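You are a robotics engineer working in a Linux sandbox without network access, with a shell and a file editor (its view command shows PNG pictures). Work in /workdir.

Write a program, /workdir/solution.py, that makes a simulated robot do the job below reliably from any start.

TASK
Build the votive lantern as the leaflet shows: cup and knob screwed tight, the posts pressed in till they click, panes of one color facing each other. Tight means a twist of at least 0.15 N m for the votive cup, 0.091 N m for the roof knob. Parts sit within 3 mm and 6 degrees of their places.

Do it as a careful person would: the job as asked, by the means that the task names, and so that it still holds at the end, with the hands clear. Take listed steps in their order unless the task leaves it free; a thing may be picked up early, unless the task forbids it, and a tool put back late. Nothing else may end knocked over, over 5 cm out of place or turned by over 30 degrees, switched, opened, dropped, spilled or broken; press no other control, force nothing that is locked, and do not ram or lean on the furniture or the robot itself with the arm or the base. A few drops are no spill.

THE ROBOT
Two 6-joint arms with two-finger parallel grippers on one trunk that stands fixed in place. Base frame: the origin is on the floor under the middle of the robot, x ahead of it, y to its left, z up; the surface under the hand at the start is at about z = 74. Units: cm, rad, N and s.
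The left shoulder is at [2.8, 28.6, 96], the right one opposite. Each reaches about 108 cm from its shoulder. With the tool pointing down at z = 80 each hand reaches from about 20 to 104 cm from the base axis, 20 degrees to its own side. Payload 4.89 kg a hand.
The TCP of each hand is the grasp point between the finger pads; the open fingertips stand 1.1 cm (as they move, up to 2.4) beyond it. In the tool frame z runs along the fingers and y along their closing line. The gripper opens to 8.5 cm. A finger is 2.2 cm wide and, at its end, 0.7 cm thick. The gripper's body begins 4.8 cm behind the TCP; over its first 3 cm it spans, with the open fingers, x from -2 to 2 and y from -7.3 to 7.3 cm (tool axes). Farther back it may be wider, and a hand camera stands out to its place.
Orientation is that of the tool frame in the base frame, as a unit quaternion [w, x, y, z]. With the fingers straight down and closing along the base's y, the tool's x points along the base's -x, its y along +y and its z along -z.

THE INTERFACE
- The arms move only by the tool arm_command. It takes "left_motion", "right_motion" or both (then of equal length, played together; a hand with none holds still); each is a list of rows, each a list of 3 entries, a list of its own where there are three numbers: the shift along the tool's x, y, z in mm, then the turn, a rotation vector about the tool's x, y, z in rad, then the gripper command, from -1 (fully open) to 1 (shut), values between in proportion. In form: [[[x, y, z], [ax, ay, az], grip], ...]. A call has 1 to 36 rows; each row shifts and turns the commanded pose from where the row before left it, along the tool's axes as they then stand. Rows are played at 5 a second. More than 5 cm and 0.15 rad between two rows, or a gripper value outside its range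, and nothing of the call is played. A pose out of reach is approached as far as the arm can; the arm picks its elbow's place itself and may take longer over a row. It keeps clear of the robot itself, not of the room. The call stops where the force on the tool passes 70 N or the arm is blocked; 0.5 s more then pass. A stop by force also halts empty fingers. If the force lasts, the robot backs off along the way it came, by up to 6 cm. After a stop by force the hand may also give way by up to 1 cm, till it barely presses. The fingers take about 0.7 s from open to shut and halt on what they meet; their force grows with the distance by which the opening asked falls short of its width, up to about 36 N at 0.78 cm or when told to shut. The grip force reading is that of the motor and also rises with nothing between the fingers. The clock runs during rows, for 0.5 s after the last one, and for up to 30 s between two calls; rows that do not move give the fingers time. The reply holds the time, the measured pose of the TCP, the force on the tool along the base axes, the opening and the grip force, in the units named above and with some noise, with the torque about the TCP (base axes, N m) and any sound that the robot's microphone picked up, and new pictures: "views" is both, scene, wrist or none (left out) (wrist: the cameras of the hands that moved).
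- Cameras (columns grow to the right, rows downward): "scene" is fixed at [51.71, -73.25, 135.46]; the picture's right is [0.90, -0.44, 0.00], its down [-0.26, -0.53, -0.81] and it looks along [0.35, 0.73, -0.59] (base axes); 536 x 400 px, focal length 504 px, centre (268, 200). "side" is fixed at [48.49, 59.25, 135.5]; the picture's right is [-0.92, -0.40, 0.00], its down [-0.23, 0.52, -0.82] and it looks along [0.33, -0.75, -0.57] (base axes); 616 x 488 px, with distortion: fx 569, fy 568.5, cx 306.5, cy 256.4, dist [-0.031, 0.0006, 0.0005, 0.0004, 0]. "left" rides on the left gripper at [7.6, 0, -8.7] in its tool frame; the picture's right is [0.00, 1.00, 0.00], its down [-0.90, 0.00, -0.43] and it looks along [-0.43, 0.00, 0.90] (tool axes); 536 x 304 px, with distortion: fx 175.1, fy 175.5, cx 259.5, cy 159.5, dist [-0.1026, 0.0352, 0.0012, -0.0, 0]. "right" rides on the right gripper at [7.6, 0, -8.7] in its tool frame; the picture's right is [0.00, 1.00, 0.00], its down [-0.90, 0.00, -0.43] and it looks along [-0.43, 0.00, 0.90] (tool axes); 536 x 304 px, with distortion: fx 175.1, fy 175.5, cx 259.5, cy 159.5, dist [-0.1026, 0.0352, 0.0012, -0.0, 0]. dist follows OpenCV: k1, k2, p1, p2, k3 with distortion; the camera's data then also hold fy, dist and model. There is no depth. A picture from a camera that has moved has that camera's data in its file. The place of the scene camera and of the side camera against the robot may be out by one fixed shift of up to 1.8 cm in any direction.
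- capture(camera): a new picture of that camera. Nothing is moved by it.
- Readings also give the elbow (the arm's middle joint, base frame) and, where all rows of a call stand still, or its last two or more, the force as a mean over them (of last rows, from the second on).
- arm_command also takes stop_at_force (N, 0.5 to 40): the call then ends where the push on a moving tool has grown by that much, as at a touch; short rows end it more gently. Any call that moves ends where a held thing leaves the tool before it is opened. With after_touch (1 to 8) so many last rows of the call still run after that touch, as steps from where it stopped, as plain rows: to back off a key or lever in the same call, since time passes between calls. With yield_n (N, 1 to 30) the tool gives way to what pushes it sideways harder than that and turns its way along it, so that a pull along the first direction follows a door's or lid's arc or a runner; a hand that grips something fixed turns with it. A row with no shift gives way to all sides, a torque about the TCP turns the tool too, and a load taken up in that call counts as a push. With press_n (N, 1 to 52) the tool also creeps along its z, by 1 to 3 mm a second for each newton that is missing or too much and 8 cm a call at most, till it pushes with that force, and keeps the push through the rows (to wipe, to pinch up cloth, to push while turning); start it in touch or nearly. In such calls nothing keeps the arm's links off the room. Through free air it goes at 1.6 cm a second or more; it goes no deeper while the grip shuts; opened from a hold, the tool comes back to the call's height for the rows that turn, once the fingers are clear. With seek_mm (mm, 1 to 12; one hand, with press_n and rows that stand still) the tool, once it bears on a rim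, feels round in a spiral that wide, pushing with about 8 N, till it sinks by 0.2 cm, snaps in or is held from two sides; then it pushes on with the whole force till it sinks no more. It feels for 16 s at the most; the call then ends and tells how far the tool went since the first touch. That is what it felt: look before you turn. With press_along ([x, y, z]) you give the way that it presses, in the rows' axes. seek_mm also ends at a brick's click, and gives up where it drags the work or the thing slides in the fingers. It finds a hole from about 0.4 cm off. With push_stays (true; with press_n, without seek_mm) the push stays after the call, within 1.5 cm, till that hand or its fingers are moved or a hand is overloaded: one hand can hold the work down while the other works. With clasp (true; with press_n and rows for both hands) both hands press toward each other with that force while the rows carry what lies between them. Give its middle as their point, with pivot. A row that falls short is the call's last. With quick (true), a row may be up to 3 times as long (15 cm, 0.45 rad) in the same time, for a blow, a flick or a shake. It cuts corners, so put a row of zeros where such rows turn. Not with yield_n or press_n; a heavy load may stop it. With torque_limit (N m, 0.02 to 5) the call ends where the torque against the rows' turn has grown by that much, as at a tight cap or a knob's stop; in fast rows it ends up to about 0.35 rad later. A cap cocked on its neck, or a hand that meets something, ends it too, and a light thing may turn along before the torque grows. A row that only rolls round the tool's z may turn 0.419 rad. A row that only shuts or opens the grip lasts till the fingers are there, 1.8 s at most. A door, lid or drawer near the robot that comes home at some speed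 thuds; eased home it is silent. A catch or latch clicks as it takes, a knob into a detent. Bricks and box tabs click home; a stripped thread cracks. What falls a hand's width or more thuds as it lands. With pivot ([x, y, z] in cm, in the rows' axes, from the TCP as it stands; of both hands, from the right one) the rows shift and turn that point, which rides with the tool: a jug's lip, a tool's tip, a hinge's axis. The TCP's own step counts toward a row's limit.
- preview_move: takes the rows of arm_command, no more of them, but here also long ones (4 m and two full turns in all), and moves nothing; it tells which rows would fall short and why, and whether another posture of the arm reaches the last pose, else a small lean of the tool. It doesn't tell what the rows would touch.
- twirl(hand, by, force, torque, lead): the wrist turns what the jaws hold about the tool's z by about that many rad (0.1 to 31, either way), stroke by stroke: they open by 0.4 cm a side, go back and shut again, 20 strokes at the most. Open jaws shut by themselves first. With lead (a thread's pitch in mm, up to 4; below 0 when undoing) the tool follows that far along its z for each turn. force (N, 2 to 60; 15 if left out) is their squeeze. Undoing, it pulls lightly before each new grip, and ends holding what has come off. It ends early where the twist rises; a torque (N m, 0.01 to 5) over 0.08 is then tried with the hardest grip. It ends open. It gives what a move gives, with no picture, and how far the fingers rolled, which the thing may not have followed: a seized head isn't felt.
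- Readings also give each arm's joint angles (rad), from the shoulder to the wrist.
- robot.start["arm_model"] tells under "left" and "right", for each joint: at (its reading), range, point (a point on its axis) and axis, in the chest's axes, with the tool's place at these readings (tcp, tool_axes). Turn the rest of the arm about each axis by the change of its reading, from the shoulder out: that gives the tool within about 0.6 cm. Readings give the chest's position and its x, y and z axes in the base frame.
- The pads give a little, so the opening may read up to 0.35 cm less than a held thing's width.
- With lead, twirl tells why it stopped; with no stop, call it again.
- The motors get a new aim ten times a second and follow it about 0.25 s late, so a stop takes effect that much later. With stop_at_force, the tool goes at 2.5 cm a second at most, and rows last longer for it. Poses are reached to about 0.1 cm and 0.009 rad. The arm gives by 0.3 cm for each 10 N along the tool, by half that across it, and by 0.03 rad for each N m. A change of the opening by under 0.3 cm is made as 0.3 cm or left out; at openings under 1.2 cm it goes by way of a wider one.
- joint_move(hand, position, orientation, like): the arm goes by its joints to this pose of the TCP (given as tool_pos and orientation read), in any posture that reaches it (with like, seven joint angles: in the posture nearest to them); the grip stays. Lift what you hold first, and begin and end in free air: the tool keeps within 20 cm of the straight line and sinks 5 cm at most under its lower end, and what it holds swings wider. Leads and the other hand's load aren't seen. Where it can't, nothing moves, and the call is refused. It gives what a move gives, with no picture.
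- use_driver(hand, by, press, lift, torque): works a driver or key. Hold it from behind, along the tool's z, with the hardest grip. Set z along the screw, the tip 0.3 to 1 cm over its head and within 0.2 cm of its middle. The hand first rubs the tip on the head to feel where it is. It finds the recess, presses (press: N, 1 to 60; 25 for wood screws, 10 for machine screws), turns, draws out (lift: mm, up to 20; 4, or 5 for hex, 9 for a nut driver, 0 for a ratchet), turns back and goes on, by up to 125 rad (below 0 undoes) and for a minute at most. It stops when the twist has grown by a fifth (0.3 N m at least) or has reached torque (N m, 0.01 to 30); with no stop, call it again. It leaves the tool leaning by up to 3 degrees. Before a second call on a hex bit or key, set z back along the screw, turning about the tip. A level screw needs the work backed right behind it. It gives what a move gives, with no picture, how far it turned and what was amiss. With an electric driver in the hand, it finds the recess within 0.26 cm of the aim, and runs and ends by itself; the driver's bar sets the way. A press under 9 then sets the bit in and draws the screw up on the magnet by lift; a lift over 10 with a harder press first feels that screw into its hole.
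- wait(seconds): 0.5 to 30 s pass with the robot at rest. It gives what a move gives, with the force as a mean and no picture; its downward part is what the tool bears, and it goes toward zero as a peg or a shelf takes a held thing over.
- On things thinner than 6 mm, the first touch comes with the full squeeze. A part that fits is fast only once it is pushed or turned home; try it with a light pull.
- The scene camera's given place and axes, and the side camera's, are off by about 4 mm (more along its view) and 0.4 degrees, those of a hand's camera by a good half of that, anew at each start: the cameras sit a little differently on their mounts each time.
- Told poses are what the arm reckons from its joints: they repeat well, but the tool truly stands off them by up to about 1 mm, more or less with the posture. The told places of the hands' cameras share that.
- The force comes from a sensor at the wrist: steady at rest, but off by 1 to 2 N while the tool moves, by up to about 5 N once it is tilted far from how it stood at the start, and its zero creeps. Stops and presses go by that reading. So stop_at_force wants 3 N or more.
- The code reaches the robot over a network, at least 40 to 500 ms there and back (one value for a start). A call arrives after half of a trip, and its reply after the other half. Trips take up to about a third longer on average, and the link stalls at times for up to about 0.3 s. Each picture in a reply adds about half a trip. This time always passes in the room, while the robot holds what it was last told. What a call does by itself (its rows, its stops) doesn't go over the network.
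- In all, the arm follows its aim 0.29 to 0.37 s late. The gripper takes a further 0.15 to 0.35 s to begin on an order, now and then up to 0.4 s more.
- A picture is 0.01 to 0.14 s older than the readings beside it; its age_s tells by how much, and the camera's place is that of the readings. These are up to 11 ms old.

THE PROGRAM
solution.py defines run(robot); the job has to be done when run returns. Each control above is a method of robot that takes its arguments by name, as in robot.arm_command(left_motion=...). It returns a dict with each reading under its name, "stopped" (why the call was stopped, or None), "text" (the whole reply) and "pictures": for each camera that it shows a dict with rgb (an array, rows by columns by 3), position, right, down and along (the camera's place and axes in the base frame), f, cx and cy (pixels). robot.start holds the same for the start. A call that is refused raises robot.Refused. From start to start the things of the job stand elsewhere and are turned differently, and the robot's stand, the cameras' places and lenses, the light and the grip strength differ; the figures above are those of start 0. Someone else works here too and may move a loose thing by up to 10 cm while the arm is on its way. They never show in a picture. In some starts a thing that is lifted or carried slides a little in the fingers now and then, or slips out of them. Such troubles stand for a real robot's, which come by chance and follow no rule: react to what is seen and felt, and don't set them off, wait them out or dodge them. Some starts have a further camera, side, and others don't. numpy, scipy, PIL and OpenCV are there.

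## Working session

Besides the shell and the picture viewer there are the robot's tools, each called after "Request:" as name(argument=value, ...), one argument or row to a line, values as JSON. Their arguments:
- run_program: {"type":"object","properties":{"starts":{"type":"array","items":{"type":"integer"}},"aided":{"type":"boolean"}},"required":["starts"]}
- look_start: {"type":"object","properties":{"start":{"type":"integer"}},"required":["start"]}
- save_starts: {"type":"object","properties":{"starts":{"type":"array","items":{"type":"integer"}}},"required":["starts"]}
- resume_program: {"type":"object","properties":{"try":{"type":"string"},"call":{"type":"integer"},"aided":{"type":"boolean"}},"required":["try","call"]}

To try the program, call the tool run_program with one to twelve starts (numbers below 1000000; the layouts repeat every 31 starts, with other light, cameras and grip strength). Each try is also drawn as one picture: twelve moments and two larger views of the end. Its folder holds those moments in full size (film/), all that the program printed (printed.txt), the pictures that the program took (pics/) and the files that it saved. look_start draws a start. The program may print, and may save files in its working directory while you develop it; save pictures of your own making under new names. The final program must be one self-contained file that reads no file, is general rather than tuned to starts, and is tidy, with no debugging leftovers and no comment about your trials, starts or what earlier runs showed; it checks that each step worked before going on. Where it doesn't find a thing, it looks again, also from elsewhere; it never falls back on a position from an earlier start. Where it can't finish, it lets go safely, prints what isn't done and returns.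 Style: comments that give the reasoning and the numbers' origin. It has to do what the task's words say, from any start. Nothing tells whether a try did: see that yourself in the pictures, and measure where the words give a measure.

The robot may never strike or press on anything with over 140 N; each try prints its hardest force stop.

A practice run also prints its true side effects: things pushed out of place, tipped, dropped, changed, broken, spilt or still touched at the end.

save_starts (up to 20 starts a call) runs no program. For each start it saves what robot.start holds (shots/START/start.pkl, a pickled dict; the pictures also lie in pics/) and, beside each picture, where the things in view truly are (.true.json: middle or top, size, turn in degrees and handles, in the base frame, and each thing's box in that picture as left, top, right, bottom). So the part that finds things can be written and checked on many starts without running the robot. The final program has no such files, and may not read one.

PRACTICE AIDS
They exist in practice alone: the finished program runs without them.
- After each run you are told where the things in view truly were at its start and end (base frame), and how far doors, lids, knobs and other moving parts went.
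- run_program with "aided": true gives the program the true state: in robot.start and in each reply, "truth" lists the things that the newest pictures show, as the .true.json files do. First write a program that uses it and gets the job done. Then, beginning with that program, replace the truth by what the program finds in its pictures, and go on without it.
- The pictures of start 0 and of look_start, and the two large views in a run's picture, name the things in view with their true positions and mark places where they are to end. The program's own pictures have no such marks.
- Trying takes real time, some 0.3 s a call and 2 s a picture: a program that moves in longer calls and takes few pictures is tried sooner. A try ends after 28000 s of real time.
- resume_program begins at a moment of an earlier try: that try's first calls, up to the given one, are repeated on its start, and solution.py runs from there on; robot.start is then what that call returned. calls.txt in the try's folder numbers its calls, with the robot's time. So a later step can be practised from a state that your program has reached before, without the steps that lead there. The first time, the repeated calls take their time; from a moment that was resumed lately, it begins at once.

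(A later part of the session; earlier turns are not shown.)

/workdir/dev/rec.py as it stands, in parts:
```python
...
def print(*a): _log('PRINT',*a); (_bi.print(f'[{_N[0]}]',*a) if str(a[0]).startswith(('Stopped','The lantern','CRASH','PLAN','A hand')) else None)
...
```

Request:
run_program(
  starts=[163,164,165,166,167,168,169,170,171,172],
)

```text
start 163: the program ran to its end; ended at 964 s after 350 calls; force stops 0; side effects: none; picture: runs/049_start163/film.png
truly, at the start (base frame, cm): lantern base middle [66.7, 10.6, 76.0], turned -112.0 degrees; votive candle middle [83.0, -4.2, 76.1], turned 2.0 degrees; orange glass pane middle [81.0, -19.5, 79.3], turned -82.0 degrees; green glass pane middle [85.3, -18.9, 79.3], turned -82.0 degrees; orange glass pane middle [89.7, -18.2, 79.3], turned -82.0 degrees; green glass pane middle [94.0, -17.6, 79.3], turned -82.0 degrees; lantern top frame middle [91.9, 15.3, 74.6], turned -110.0 degrees; lantern roof middle [97.9, -1.5, 76.8], turned -83.0 degrees; votive cup middle [87.5, 37.9, 75.7], turned -97.0 degrees; lantern post middle [79.4, 27.8, 80.5], turned 3.0 degrees; lantern post middle [84.4, 28.1, 80.5], turned 3.0 degrees; lantern post middle [89.4, 28.3, 80.5], turned 3.0 degrees; lantern post middle [94.4, 28.6, 80.5], turned 3.0 degrees; roof knob middle [102.4, 32.5, 75.0], turned 95.0 degrees; glass pane holder middle [87.5, -18.6, 75.1], turned -82.0 degrees; lantern post holder middle [86.9, 28.2, 75.2], turned 3.0 degrees
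truly, at the end (base frame, cm): lantern base middle [66.7, 10.6, 76.0], turned -111.0 degrees; votive candle middle [66.6, 10.6, 80.8], turned -4.0 degrees; orange glass pane middle [62.7, 12.2, 81.7], turned -111.0 degrees; green glass pane middle [65.2, 6.6, 81.7], turned -21.0 degrees; orange glass pane middle [70.7, 9.1, 81.7], turned -111.0 degrees; green glass pane middle [68.3, 14.6, 81.7], turned -21.0 degrees; lantern top frame middle [66.7, 10.6, 87.3], turned -111.0 degrees; lantern roof middle [66.7, 10.6, 90.1], turned -110.0 degrees; votive cup middle [66.7, 10.6, 78.7], turned -77.0 degrees; lantern post middle [72.3, 13.1, 81.8], turned -21.0 degrees; lantern post middle [69.1, 5.1, 81.8], turned -21.0 degrees; lantern post middle [64.2, 16.2, 81.8], turned -21.0 degrees; lantern post middle [61.1, 8.2, 81.8], turned -21.0 degrees; roof knob middle [66.7, 10.6, 93.0], turned 96.0 degrees
The cup is tight: 0.23 N m.
The knob is tight: 0.15 N m.
The lantern is built.

start 164: the program ran to its end; ended at 976 s after 332 calls; force stops 0; side effects: none; picture: runs/049_start164/film.png
truly, at the start (base frame, cm): lantern base middle [63.9, -23.1, 76.0], turned 90.0 degrees; votive candle middle [71.2, -7.1, 76.1], turned 138.0 degrees; orange glass pane middle [84.0, -28.4, 79.3], turned -102.0 degrees; green glass pane middle [88.3, -29.3, 79.3], turned -102.0 degrees; orange glass pane middle [92.6, -30.2, 79.3], turned -102.0 degrees; green glass pane middle [96.9, -31.1, 79.3], turned -102.0 degrees; lantern top frame middle [88.0, -10.0, 74.6], turned -59.0 degrees; lantern roof middle [66.6, 4.7, 76.8], turned 176.0 degrees; votive cup middle [65.7, 16.3, 75.7], turned 20.0 degrees; lantern post middle [78.1, 13.4,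 80.5], turned 0.0 degrees; lantern post middle [83.1, 13.4, 80.5], turned 0.0 degrees; lantern post middle [88.1, 13.4, 80.5], turned 0.0 degrees; lantern post middle [93.1, 13.4, 80.5], turned 0.0 degrees; roof knob middle [83.7, 23.1, 75.0], turned -133.0 degrees; glass pane holder middle [90.4, -29.7, 75.1], turned -102.0 degrees; lantern post holder middle [85.6, 13.4, 75.2], turned 0.0 degrees
truly, at the end (base frame, cm): lantern base middle [63.9, -23.0, 76.0], turned 90.0 degrees; votive candle middle [63.9, -23.0, 80.8], turned 138.0 degrees; orange glass pane middle [63.9, -18.7, 81.7], turned 180.0 degrees; green glass pane middle [59.7, -23.1, 81.7], turned -90.0 degrees; orange glass pane middle [64.0, -27.4, 81.7], turned 180.0 degrees; green glass pane middle [68.2, -23.1, 81.7], turned -90.0 degrees; lantern top frame middle [63.9, -23.0, 87.3], turned -91.0 degrees; lantern roof middle [63.9, -23.0, 90.1], turned -180.0 degrees; votive cup middle [63.9, -23.0, 78.7], turned 32.0 degrees; lantern post middle [68.2, -18.7, 81.8], turned 0.0 degrees; lantern post middle [68.2, -27.3, 81.8], turned 0.0 degrees; lantern post middle [59.6, -18.7, 81.8], turned 0.0 degrees; lantern post middle [59.6, -27.3, 81.8], turned 0.0 degrees; roof knob middle [63.9, -23.0, 93.0], turned -133.0 degrees
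The cup is tight: 0.22 N m.
The knob is tight: 0.13 N m.
The lantern is built.

start 165: the program ran to its end; ended at 1060 s after 386 calls; force stops 0; side effects: none; picture: runs/049_start165/film.png
truly, at the start (base frame, cm): lantern base middle [81.6, -3.3, 76.0], turned -91.0 degrees; votive candle middle [80.0, 12.2, 76.1], turned 145.0 degrees; orange glass pane middle [69.7, -22.6, 79.3], turned -89.0 degrees; green glass pane middle [74.1, -22.5, 79.3], turned -89.0 degrees; orange glass pane middle [78.5, -22.4, 79.3], turned -89.0 degrees; green glass pane middle [82.9, -22.3, 79.3], turned -89.0 degrees; lantern top frame middle [97.4, 5.3, 74.6], turned -95.0 degrees; lantern roof middle [96.2, -9.4, 76.8], turned -100.0 degrees; votive cup middle [69.1, -10.4, 75.7], turned 169.0 degrees; lantern post middle [79.7, 19.9, 80.5], turned 2.0 degrees; lantern post middle [84.7, 20.1, 80.5], turned 2.0 degrees; lantern post middle [89.7, 20.3, 80.5], turned 2.0 degrees; lantern post middle [94.7, 20.5, 80.5], turned 2.0 degrees; roof knob middle [69.8, 10.0, 75.0], turned 105.0 degrees; glass pane holder middle [76.3, -22.5, 75.1], turned -89.0 degrees; lantern post holder middle [87.2, 20.2, 75.2], turned 2.0 degrees
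truly, at the end (base frame, cm): lantern base middle [81.7, -3.3, 76.0], turned -91.0 degrees; votive candle middle [81.7, -3.4, 80.8], turned 143.0 degrees; orange glass pane middle [81.8, 1.0, 81.7], turned 179.0 degrees; green glass pane middle [77.4, -3.2, 81.7], turned -91.0 degrees; orange glass pane middle [81.6, -7.5, 81.7], turned 179.0 degrees; green glass pane middle [86.0, -3.4, 81.7], turned -92.0 degrees; lantern top frame middle [81.6, -3.2, 87.3], turned -91.0 degrees; lantern roof middle [81.5, -3.1, 90.1], turned -91.0 degrees; votive cup middle [81.7, -3.3, 78.7], turned -168.0 degrees; lantern post middle [86.1, 0.9, 81.8], turned -1.0 degrees; lantern post middle [85.9, -7.7, 81.8], turned -2.0 degrees; lantern post middle [77.5, 1.1, 81.8], turned -2.0 degrees; lantern post middle [77.3, -7.5, 81.8], turned -1.0 degrees; roof knob middle [81.5, -3.1, 93.0], turned 114.0 degrees
Looking for the cup.
The cup is tight: 0.21 N m.
The post stopped 1.8 cm over its seat; trying again.
The knob is tight: 0.15 N m.
The lantern is built.

start 166: the program ran to its end; ended at 1006 s after 340 calls; force stops 0; side effects: none; picture: runs/049_start166/film.png
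truly, at the start (base frame, cm): lantern base middle [60.4, -17.4, 76.0], turned -23.0 degrees; votive candle middle [98.1, -38.5, 76.1], turned -127.0 degrees; orange glass pane middle [74.0, -36.2, 79.3], turned -94.0 degrees; green glass pane middle [78.4, -36.5, 79.3], turned -94.0 degrees; orange glass pane middle [82.8, -36.9, 79.3], turned -94.0 degrees; green glass pane middle [87.2, -37.2, 79.3], turned -94.0 degrees; lantern top frame middle [94.2, -6.3, 74.6], turned -82.0 degrees; lantern roof middle [93.5, -23.2, 76.8], turned 87.0 degrees; votive cup middle [73.5, -24.5, 75.7], turned 127.0 degrees; lantern post middle [66.2, 3.6, 80.5], turned 6.0 degrees; lantern post middle [71.2, 4.1, 80.5], turned 6.0 degrees; lantern post middle [76.2, 4.7, 80.5], turned 6.0 degrees; lantern post middle [81.1, 5.2, 80.5], turned 6.0 degrees; roof knob middle [89.1, 12.5, 75.0], turned -164.0 degrees; lantern post holder middle [73.7, 4.4, 75.2], turned 6.0 degrees; glass pane holder middle [80.6, -36.7, 75.1], turned -94.0 degrees
truly, at the end (base frame, cm): lantern base middle [60.4, -17.3, 76.0], turned -23.0 degrees; votive candle middle [60.4, -17.3, 80.8], turned -134.0 degrees; orange glass pane middle [56.5, -15.6, 81.7], turned -113.0 degrees; green glass pane middle [58.7, -21.2, 81.7], turned -23.0 degrees; orange glass pane middle [64.3, -19.0, 81.7], turned -113.0 degrees; green glass pane middle [62.1, -13.3, 81.7], turned -23.0 degrees; lantern top frame middle [60.4, -17.3, 87.3], turned -113.0 degrees; lantern roof middle [60.4, -17.3, 90.1], turned 68.0 degrees; votive cup middle [60.4, -17.3, 78.7], turned 140.0 degrees; lantern post middle [66.1, -15.0, 81.8], turned -23.0 degrees; lantern post middle [62.7, -23.0, 81.8], turned -23.0 degrees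; lantern post middle [58.1, -11.7, 81.8], turned -23.0 degrees; lantern post middle [54.8, -19.6, 81.8], turned -23.0 degrees; roof knob middle [60.4, -17.3, 93.0], turned -166.0 degrees
The cup is tight: 0.20 N m.
The knob is tight: 0.16 N m.
The lantern is built.

start 167: the program ran to its end; ended at 929 s after 322 calls; force stops 0; side effects: none; picture: runs/049_start167/film.png
truly, at the start (base frame, cm): lantern base middle [75.3, -2.5, 76.0], turned 112.0 degrees; votive candle middle [60.5, -14.3, 76.1], turned -59.0 degrees; orange glass pane middle [83.1, -33.1, 79.3], turned -87.0 degrees; green glass pane middle [87.4, -32.8, 79.3], turned -87.0 degrees; orange glass pane middle [91.8, -32.5, 79.3], turned -87.0 degrees; green glass pane middle [96.2, -32.3, 79.3], turned -87.0 degrees; lantern top frame middle [91.0, -0.2, 74.6], turned -91.0 degrees; lantern roof middle [92.9, -18.8, 76.8], turned -100.0 degrees; votive cup middle [97.2, 19.7, 75.7], turned 69.0 degrees; lantern post middle [71.0, 12.2, 80.5], turned -5.0 degrees; lantern post middle [76.0, 11.8, 80.5], turned -5.0 degrees; lantern post middle [81.0, 11.4, 80.5], turned -5.0 degrees; lantern post middle [85.9, 11.0, 80.5], turned -5.0 degrees; roof knob middle [78.7, 24.3, 75.0], turned 0.0 degrees; lantern post holder middle [78.5, 11.6, 75.2], turned -5.0 degrees; glass pane holder middle [89.6, -32.7, 75.1], turned -87.0 degrees
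truly, at the end (base frame, cm): lantern base middle [75.2, -2.5, 76.0], turned 112.0 degrees; votive candle middle [75.2, -2.4, 80.8], turned -53.0 degrees; orange glass pane middle [73.6, 1.5, 81.7], turned 22.0 degrees; green glass pane middle [71.2, -4.1, 81.7], turned -68.0 degrees; orange glass pane middle [76.8, -6.5, 81.7], turned 22.0 degrees; green glass pane middle [79.2, -0.9, 81.7], turned -68.0 degrees; lantern top frame middle [75.3, -2.4, 87.3], turned -158.0 degrees; lantern roof middle [75.3, -2.3, 90.1], turned -68.0 degrees; votive cup middle [75.2, -2.5, 78.7], turned 72.0 degrees; lantern post middle [80.8, -4.9, 81.8], turned 22.0 degrees; lantern post middle [77.6, 3.1, 81.8], turned 22.0 degrees; lantern post middle [72.8, -8.1, 81.8], turned 22.0 degrees; lantern post middle [69.6, -0.1, 81.8], turned 22.0 degrees; roof knob middle [75.3, -2.3, 93.0], turned 14.0 degrees
The cup is tight: 0.20 N m.
The knob is tight: 0.15 N m.
The lantern is built.

start 168: the program ran to its end; ended at 1046 s after 417 calls; force stops 0; side effects: none; picture: runs/049_start168/film.png
truly, at the start (base frame, cm): lantern base middle [78.8, 3.5, 76.0], turned -102.0 degrees; votive candle middle [73.5, -18.0, 76.1], turned 111.0 degrees; orange glass pane middle [85.9, -20.5, 79.3], turned -106.0 degrees; green glass pane middle [90.1, -21.7, 79.3], turned -106.0 degrees; orange glass pane middle [94.3, -22.9, 79.3], turned -106.0 degrees; green glass pane middle [98.6, -24.1, 79.3], turned -106.0 degrees; lantern top frame middle [98.8, 12.1, 74.6], turned -99.0 degrees; lantern roof middle [95.1, -5.2, 76.8], turned -112.0 degrees; votive cup middle [96.0, 31.2, 75.7], turned -175.0 degrees; lantern post middle [71.2, 24.3, 80.5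], turned 10.0 degrees; lantern post middle [76.1, 25.2, 80.5], turned 10.0 degrees; lantern post middle [81.0, 26.1, 80.5], turned 10.0 degrees; lantern post middle [85.9, 27.0, 80.5], turned 10.0 degrees; roof knob middle [74.8, 17.5, 75.0], turned 100.0 degrees; lantern post holder middle [78.5, 25.6, 75.2], turned 10.0 degrees
truly, at the end (base frame, cm): lantern base middle [78.9, 3.5, 76.0], turned -102.0 degrees; votive candle middle [78.9, 3.4, 80.8], turned 115.0 degrees; orange glass pane middle [74.7, 4.4, 81.7], turned -102.0 degrees; green glass pane middle [78.1, -0.7, 81.7], turned 168.0 degrees; orange glass pane middle [83.2, 2.6, 81.7], turned -102.0 degrees; green glass pane middle [79.8, 7.7, 81.7], turned 168.0 degrees; lantern top frame middle [78.9, 3.5, 87.3], turned -102.0 degrees; lantern roof middle [78.9, 3.6, 90.1], turned -101.0 degrees; votive cup middle [78.9, 3.5, 78.7], turned -161.0 degrees; lantern post middle [84.0, 6.8, 81.8], turned -12.0 degrees; lantern post middle [82.2, -1.6, 81.8], turned -12.0 degrees; lantern post middle [75.6, 8.6, 81.8], turned -12.0 degrees; lantern post middle [73.8, 0.2, 81.8], turned -12.0 degrees; roof knob middle [78.9, 3.6, 93.0], turned 125.0 degrees
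The cup is tight: 0.22 N m.
Trouble: the knob slipped out of the left hand.
Looking for the knob.
The knob is tight: 0.13 N m.
The lantern is built.

start 169: the program ran to its end; ended at 1033 s after 388 calls; force stops 0; side effects: none; picture: runs/049_start169/film.png
truly, at the start (base frame, cm): lantern base middle [76.4, -6.9, 76.0], turned -68.0 degrees; votive candle middle [97.1, -29.4, 76.1], turned -75.0 degrees; orange glass pane middle [74.2, -27.9, 79.3], turned -109.0 degrees; green glass pane middle [78.4, -29.3, 79.3], turned -109.0 degrees; orange glass pane middle [82.6, -30.7, 79.3], turned -109.0 degrees; green glass pane middle [86.7, -32.1, 79.3], turned -109.0 degrees; lantern top frame middle [92.2, 5.2, 74.6], turned -169.0 degrees; lantern roof middle [93.8, -12.0, 76.8], turned -89.0 degrees; votive cup middle [60.1, -4.4, 75.7], turned 116.0 degrees; lantern post middle [73.8, 20.9, 80.5], turned 9.0 degrees; lantern post middle [78.7, 21.6, 80.5], turned 9.0 degrees; lantern post middle [83.7, 22.4, 80.5], turned 9.0 degrees; lantern post middle [88.6, 23.2, 80.5], turned 9.0 degrees; roof knob middle [70.8, 7.7, 75.0], turned -2.0 degrees; lantern post holder middle [81.2, 22.0, 75.2], turned 9.0 degrees; glass pane holder middle [80.5, -30.0, 75.1], turned -109.0 degrees
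truly, at the end (base frame, cm): lantern base middle [76.4, -7.0, 76.0], turned -68.0 degrees; votive candle middle [76.4, -7.0, 80.8], turned -67.0 degrees; green glass pane middle [72.5, -8.6, 81.7], turned -68.0 degrees; orange glass pane middle [78.0, -11.0, 81.7], turned -158.0 degrees; green glass pane middle [80.4, -5.4, 81.7], turned -68.0 degrees; lantern top frame middle [76.5, -7.1, 87.3], turned -158.0 degrees; lantern roof middle [76.5, -7.1, 90.1], turned -68.0 degrees; votive cup middle [76.4, -7.0, 78.7], turned 134.0 degrees; lantern post middle [82.0, -9.4, 81.8], turned -68.0 degrees; lantern post middle [78.8, -1.4, 81.8], turned 22.0 degrees; lantern post middle [74.0, -12.6, 81.8], turned 22.0 degrees; lantern post middle [70.8, -4.6, 81.8], turned 22.0 degrees; roof knob middle [76.5, -7.1, 93.0], turned 12.0 degrees
The cup is tight: 0.20 N m.
The post stopped 0.9 cm over its seat; trying again.
The orange pane stopped 9.7 cm over its seat; trying again.
The knob is tight: 0.13 N m.
The lantern is built.

start 170: the program ran to its end; ended at 1011 s after 355 calls; force stops 0; side effects: none; picture: runs/049_start170/film.png
truly, at the start (base frame, cm): lantern base middle [75.4, -5.0, 76.0], turned 108.0 degrees; votive candle middle [57.1, -9.3, 76.1], turned -78.0 degrees; orange glass pane middle [68.3, -27.7, 79.3], turned -94.0 degrees; green glass pane middle [72.7, -28.0, 79.3], turned -94.0 degrees; orange glass pane middle [77.1, -28.3, 79.3], turned -94.0 degrees; green glass pane middle [81.5, -28.6, 79.3], turned -94.0 degrees; lantern top frame middle [91.5, 2.6, 74.6], turned -7.0 degrees; lantern roof middle [93.3, -13.7, 76.8], turned -80.0 degrees; votive cup middle [73.7, 9.3, 75.7], turned -59.0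 degrees; lantern post middle [76.5, 18.4, 80.5], turned 0.0 degrees; lantern post middle [81.5, 18.4, 80.5], turned 0.0 degrees; lantern post middle [86.5, 18.4, 80.5], turned 0.0 degrees; lantern post middle [91.5, 18.4, 80.5], turned 0.0 degrees; roof knob middle [59.2, 4.6, 75.0], turned -179.0 degrees; glass pane holder middle [74.9, -28.2, 75.1], turned -94.0 degrees; lantern post holder middle [84.0, 18.4, 75.2], turned 0.0 degrees
truly, at the end (base frame, cm): lantern base middle [75.4, -5.0, 76.0], turned 109.0 degrees; votive candle middle [75.4, -5.0, 80.8], turned -75.0 degrees; orange glass pane middle [74.0, -0.9, 81.7], turned -162.0 degrees; green glass pane middle [71.3, -6.4, 81.7], turned -71.0 degrees; orange glass pane middle [76.7, -9.1, 81.7], turned -162.0 degrees; green glass pane middle [79.4, -3.6, 81.7], turned -72.0 degrees; lantern top frame middle [75.3, -5.0, 87.3], turned 19.0 degrees; lantern roof middle [75.3, -4.9, 90.1], turned -72.0 degrees; votive cup middle [75.4, -5.0, 78.7], turned -44.0 degrees; lantern post middle [80.8, -7.7, 81.8], turned 19.0 degrees; lantern post middle [78.1, 0.4, 81.8], turned 19.0 degrees; lantern post middle [72.7, -10.5, 81.8], turned 19.0 degrees; lantern post middle [69.9, -2.3, 81.8], turned 19.0 degrees; roof knob middle [75.3, -4.9, 93.0], turned -170.0 degrees
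The cup is tight: 0.21 N m.
The post stopped 1.1 cm over its seat; trying again.
The knob is tight: 0.14 N m.
The lantern is built.

start 171: the program ran to its end; ended at 1059 s after 382 calls; force stops 0; side effects: none; picture: runs/049_start171/film.png
truly, at the start (base frame, cm): lantern base middle [68.9, 11.6, 76.0], turned 178.0 degrees; votive candle middle [89.6, -14.0, 76.1], turned 2.0 degrees; orange glass pane middle [68.4, -34.3, 79.3], turned -95.0 degrees; green glass pane middle [72.8, -34.7, 79.3], turned -95.0 degrees; orange glass pane middle [77.2, -35.1, 79.3], turned -95.0 degrees; green glass pane middle [81.6, -35.5, 79.3], turned -95.0 degrees; lantern top frame middle [96.7, -2.9, 74.6], turned 0.0 degrees; lantern roof middle [96.4, -30.5, 76.8], turned -116.0 degrees; votive cup middle [71.1, -12.3, 75.7], turned 145.0 degrees; lantern post middle [68.8, 0.1, 80.5], turned 1.0 degrees; lantern post middle [73.8, 0.1, 80.5], turned 1.0 degrees; lantern post middle [78.8, 0.2, 80.5], turned 1.0 degrees; lantern post middle [83.8, 0.2, 80.5], turned 1.0 degrees; roof knob middle [77.5, -21.5, 75.0], turned 90.0 degrees; glass pane holder middle [75.0, -34.9, 75.1], turned -95.0 degrees; lantern post holder middle [76.3, 0.2, 75.2], turned 1.0 degrees
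truly, at the end (base frame, cm): lantern base middle [68.9, 11.5, 76.0], turned 178.0 degrees; votive candle middle [68.9, 11.5, 80.8], turned 1.0 degrees; orange glass pane middle [69.1, 15.8, 81.7], turned 178.0 degrees; green glass pane middle [64.6, 11.6, 81.7], turned -92.0 degrees; orange glass pane middle [68.8, 7.2, 81.7], turned 178.0 degrees; green glass pane middle [73.3, 11.4, 81.7], turned -92.0 degrees; lantern top frame middle [69.0, 11.5, 87.3], turned -2.0 degrees; lantern roof middle [69.1, 11.4, 90.1], turned -92.0 degrees; votive cup middle [68.9, 11.5, 78.7], turned 155.0 degrees; lantern post middle [73.3, 15.7, 81.8], turned -2.0 degrees; lantern post middle [73.1, 7.1, 81.8], turned -1.0 degrees; lantern post middle [64.7, 16.0, 81.8], turned -2.0 degrees; lantern post middle [64.5, 7.4, 81.8], turned -2.0 degrees; roof knob middle [69.1, 11.4, 93.0], turned 104.0 degrees
The cup is tight: 0.22 N m.
Looking for the roof.
Trouble: the knob slipped out of the right hand.
Looking for the knob.
The knob is tight: 0.14 N m.
The lantern is built.

start 172: the program ran to its end; ended at 957 s after 328 calls; force stops 0; side effects: none; picture: runs/049_start172/film.png
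truly, at the start (base frame, cm): lantern base middle [77.2, 4.5, 76.0], turned -89.0 degrees; votive candle middle [61.5, 3.7, 76.1], turned 84.0 degrees; orange glass pane middle [62.5, -14.3, 79.3], turned -127.0 degrees; green glass pane middle [66.0, -16.9, 79.3], turned -127.0 degrees; orange glass pane middle [69.6, -19.6, 79.3], turned -127.0 degrees; green glass pane middle [73.1, -22.2, 79.3], turned -127.0 degrees; lantern top frame middle [93.8, 6.5, 74.6], turned -68.0 degrees; lantern roof middle [93.6, -13.5, 76.8], turned -115.0 degrees; votive cup middle [79.6, 34.0, 75.7], turned -87.0 degrees; lantern post middle [74.6, 20.5, 80.5], turned 4.0 degrees; lantern post middle [79.6, 20.8, 80.5], turned 4.0 degrees; lantern post middle [84.6, 21.2, 80.5], turned 4.0 degrees; lantern post middle [89.5, 21.5, 80.5], turned 4.0 degrees; roof knob middle [82.3, -7.8, 75.0], turned 73.0 degrees; glass pane holder middle [67.8, -18.3, 75.1], turned -127.0 degrees; lantern post holder middle [82.1, 21.0, 75.2], turned 4.0 degrees
truly, at the end (base frame, cm): lantern base middle [77.2, 4.4, 76.0], turned -89.0 degrees; votive candle middle [77.1, 4.5, 80.8], turned 85.0 degrees; orange glass pane middle [77.2, 8.7, 81.7], turned -179.0 degrees; green glass pane middle [72.9, 4.4, 81.7], turned -89.0 degrees; orange glass pane middle [77.2, 0.2, 81.7], turned -179.0 degrees; green glass pane middle [81.5, 4.5, 81.7], turned -89.0 degrees; lantern top frame middle [77.1, 4.5, 87.3], turned 1.0 degrees; lantern roof middle [77.1, 4.6, 90.1], turned -89.0 degrees; votive cup middle [77.2, 4.4, 78.7], turned -78.0 degrees; lantern post middle [81.5, 0.2, 81.8], turned 1.0 degrees; lantern post middle [81.4, 8.8, 81.8], turned 1.0 degrees; lantern post middle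 [72.9, 0.1, 81.8], turned 1.0 degrees; lantern post middle [72.8, 8.7, 81.8], turned 1.0 degrees; roof knob middle [77.1, 4.6, 93.0], turned 82.0 degrees
The cup is tight: 0.23 N m.
The knob is tight: 0.14 N m.
The lantern is built.
```

```bash
cd /workdir; ls runs/049_start169/film; python3 - <<'E'
import glob,os,cv2,numpy as np
fs=sorted(glob.glob('runs/049_start169/pics/*_*.png'),key=lambda f:int(os.path.basename(f).split('_')[0]))
sel=fs[-16:][::2][:6]; print([os.path.basename(f) for f in sel])
ims=[cv2.imread(f) for f in sel]
for f,im in zip(sel,ims): cv2.putText(im,os.path.basename(f),(4,16),0,0.5,(0,255,255),1)
cv2.imwrite('tmp/a.png',np.vstack([np.hstack(ims[i:i+2]) for i in (0,2,4)]))
E
md5sum solution.py tmp/final_v29.py
```

```text
00_0s.png
01_30s.png
02_69s.png
03_97s.png
04_177s.png
05_252s.png
06_334s.png
07_412s.png
08_515s.png
09_636s.png
10_830s.png
11_1033s.png
['330_right.png', '339_right.png', '351_left.png', '361_left.png', '375_right.png', '385_right.png']
1ddb50b73c0bae76954f4b95adeb2599  solution.py
1ddb50b73c0bae76954f4b95adeb2599  tmp/final_v29.py
```

View /workdir/tmp/a.png

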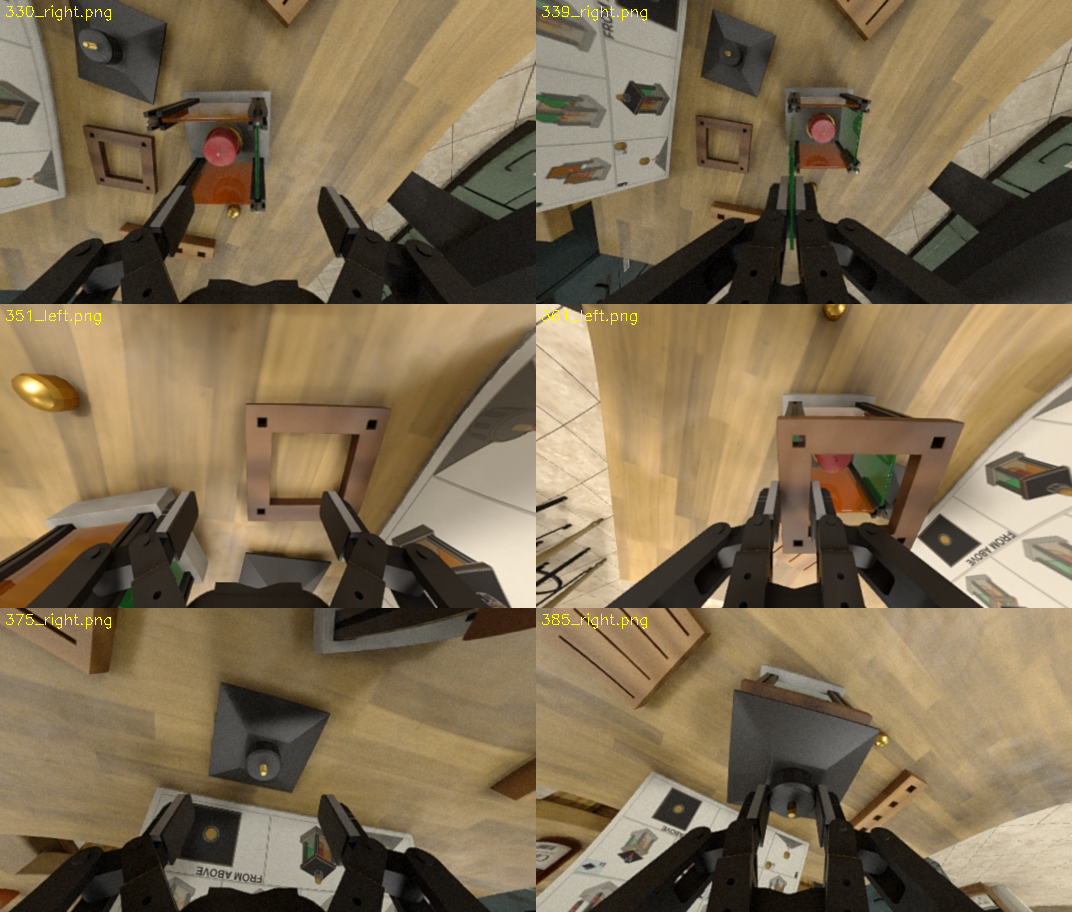

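View /workdir/runs/049_start169/film.png

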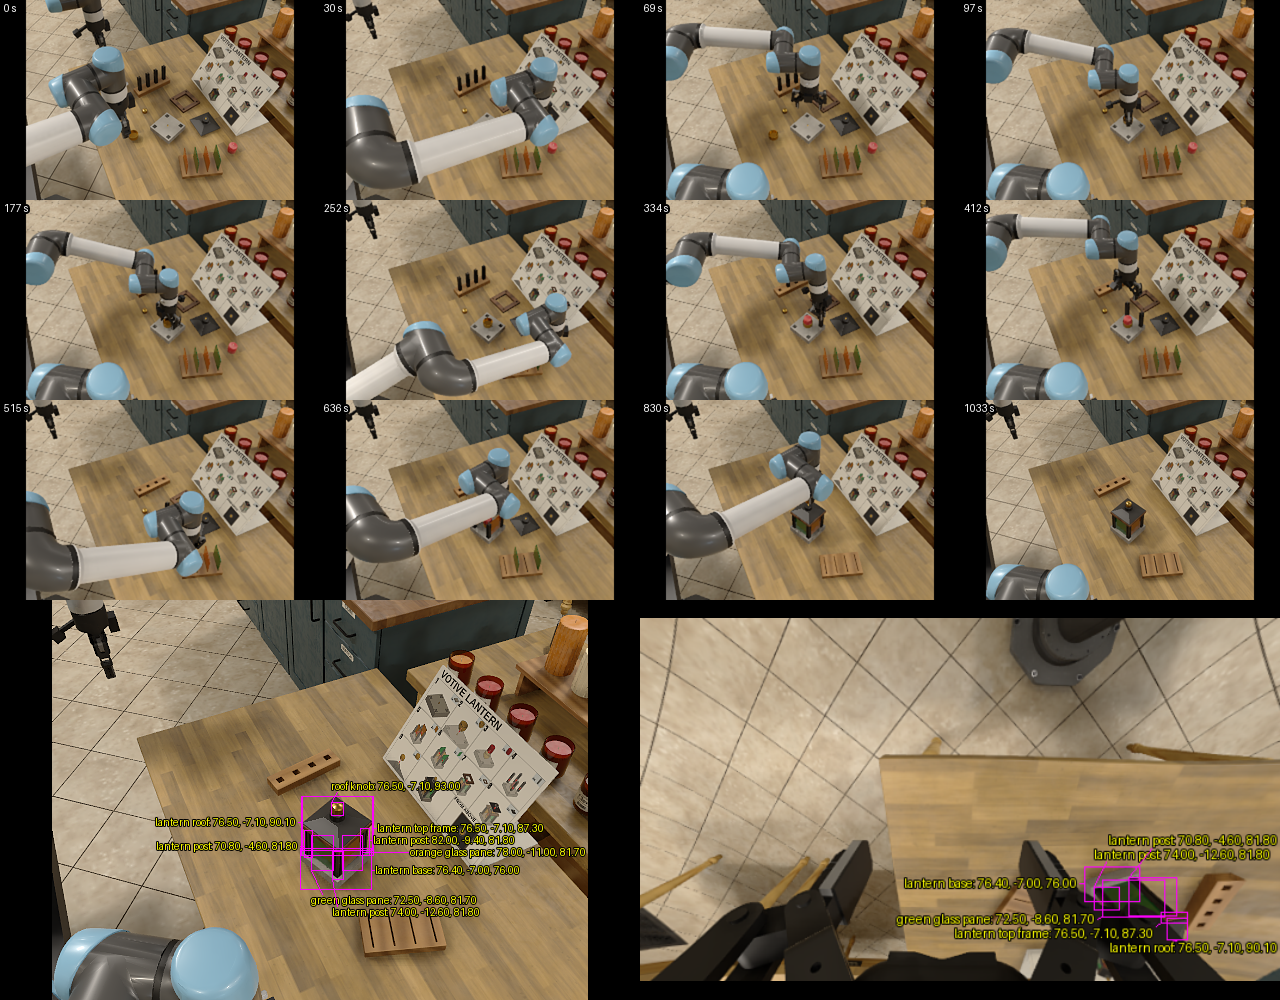

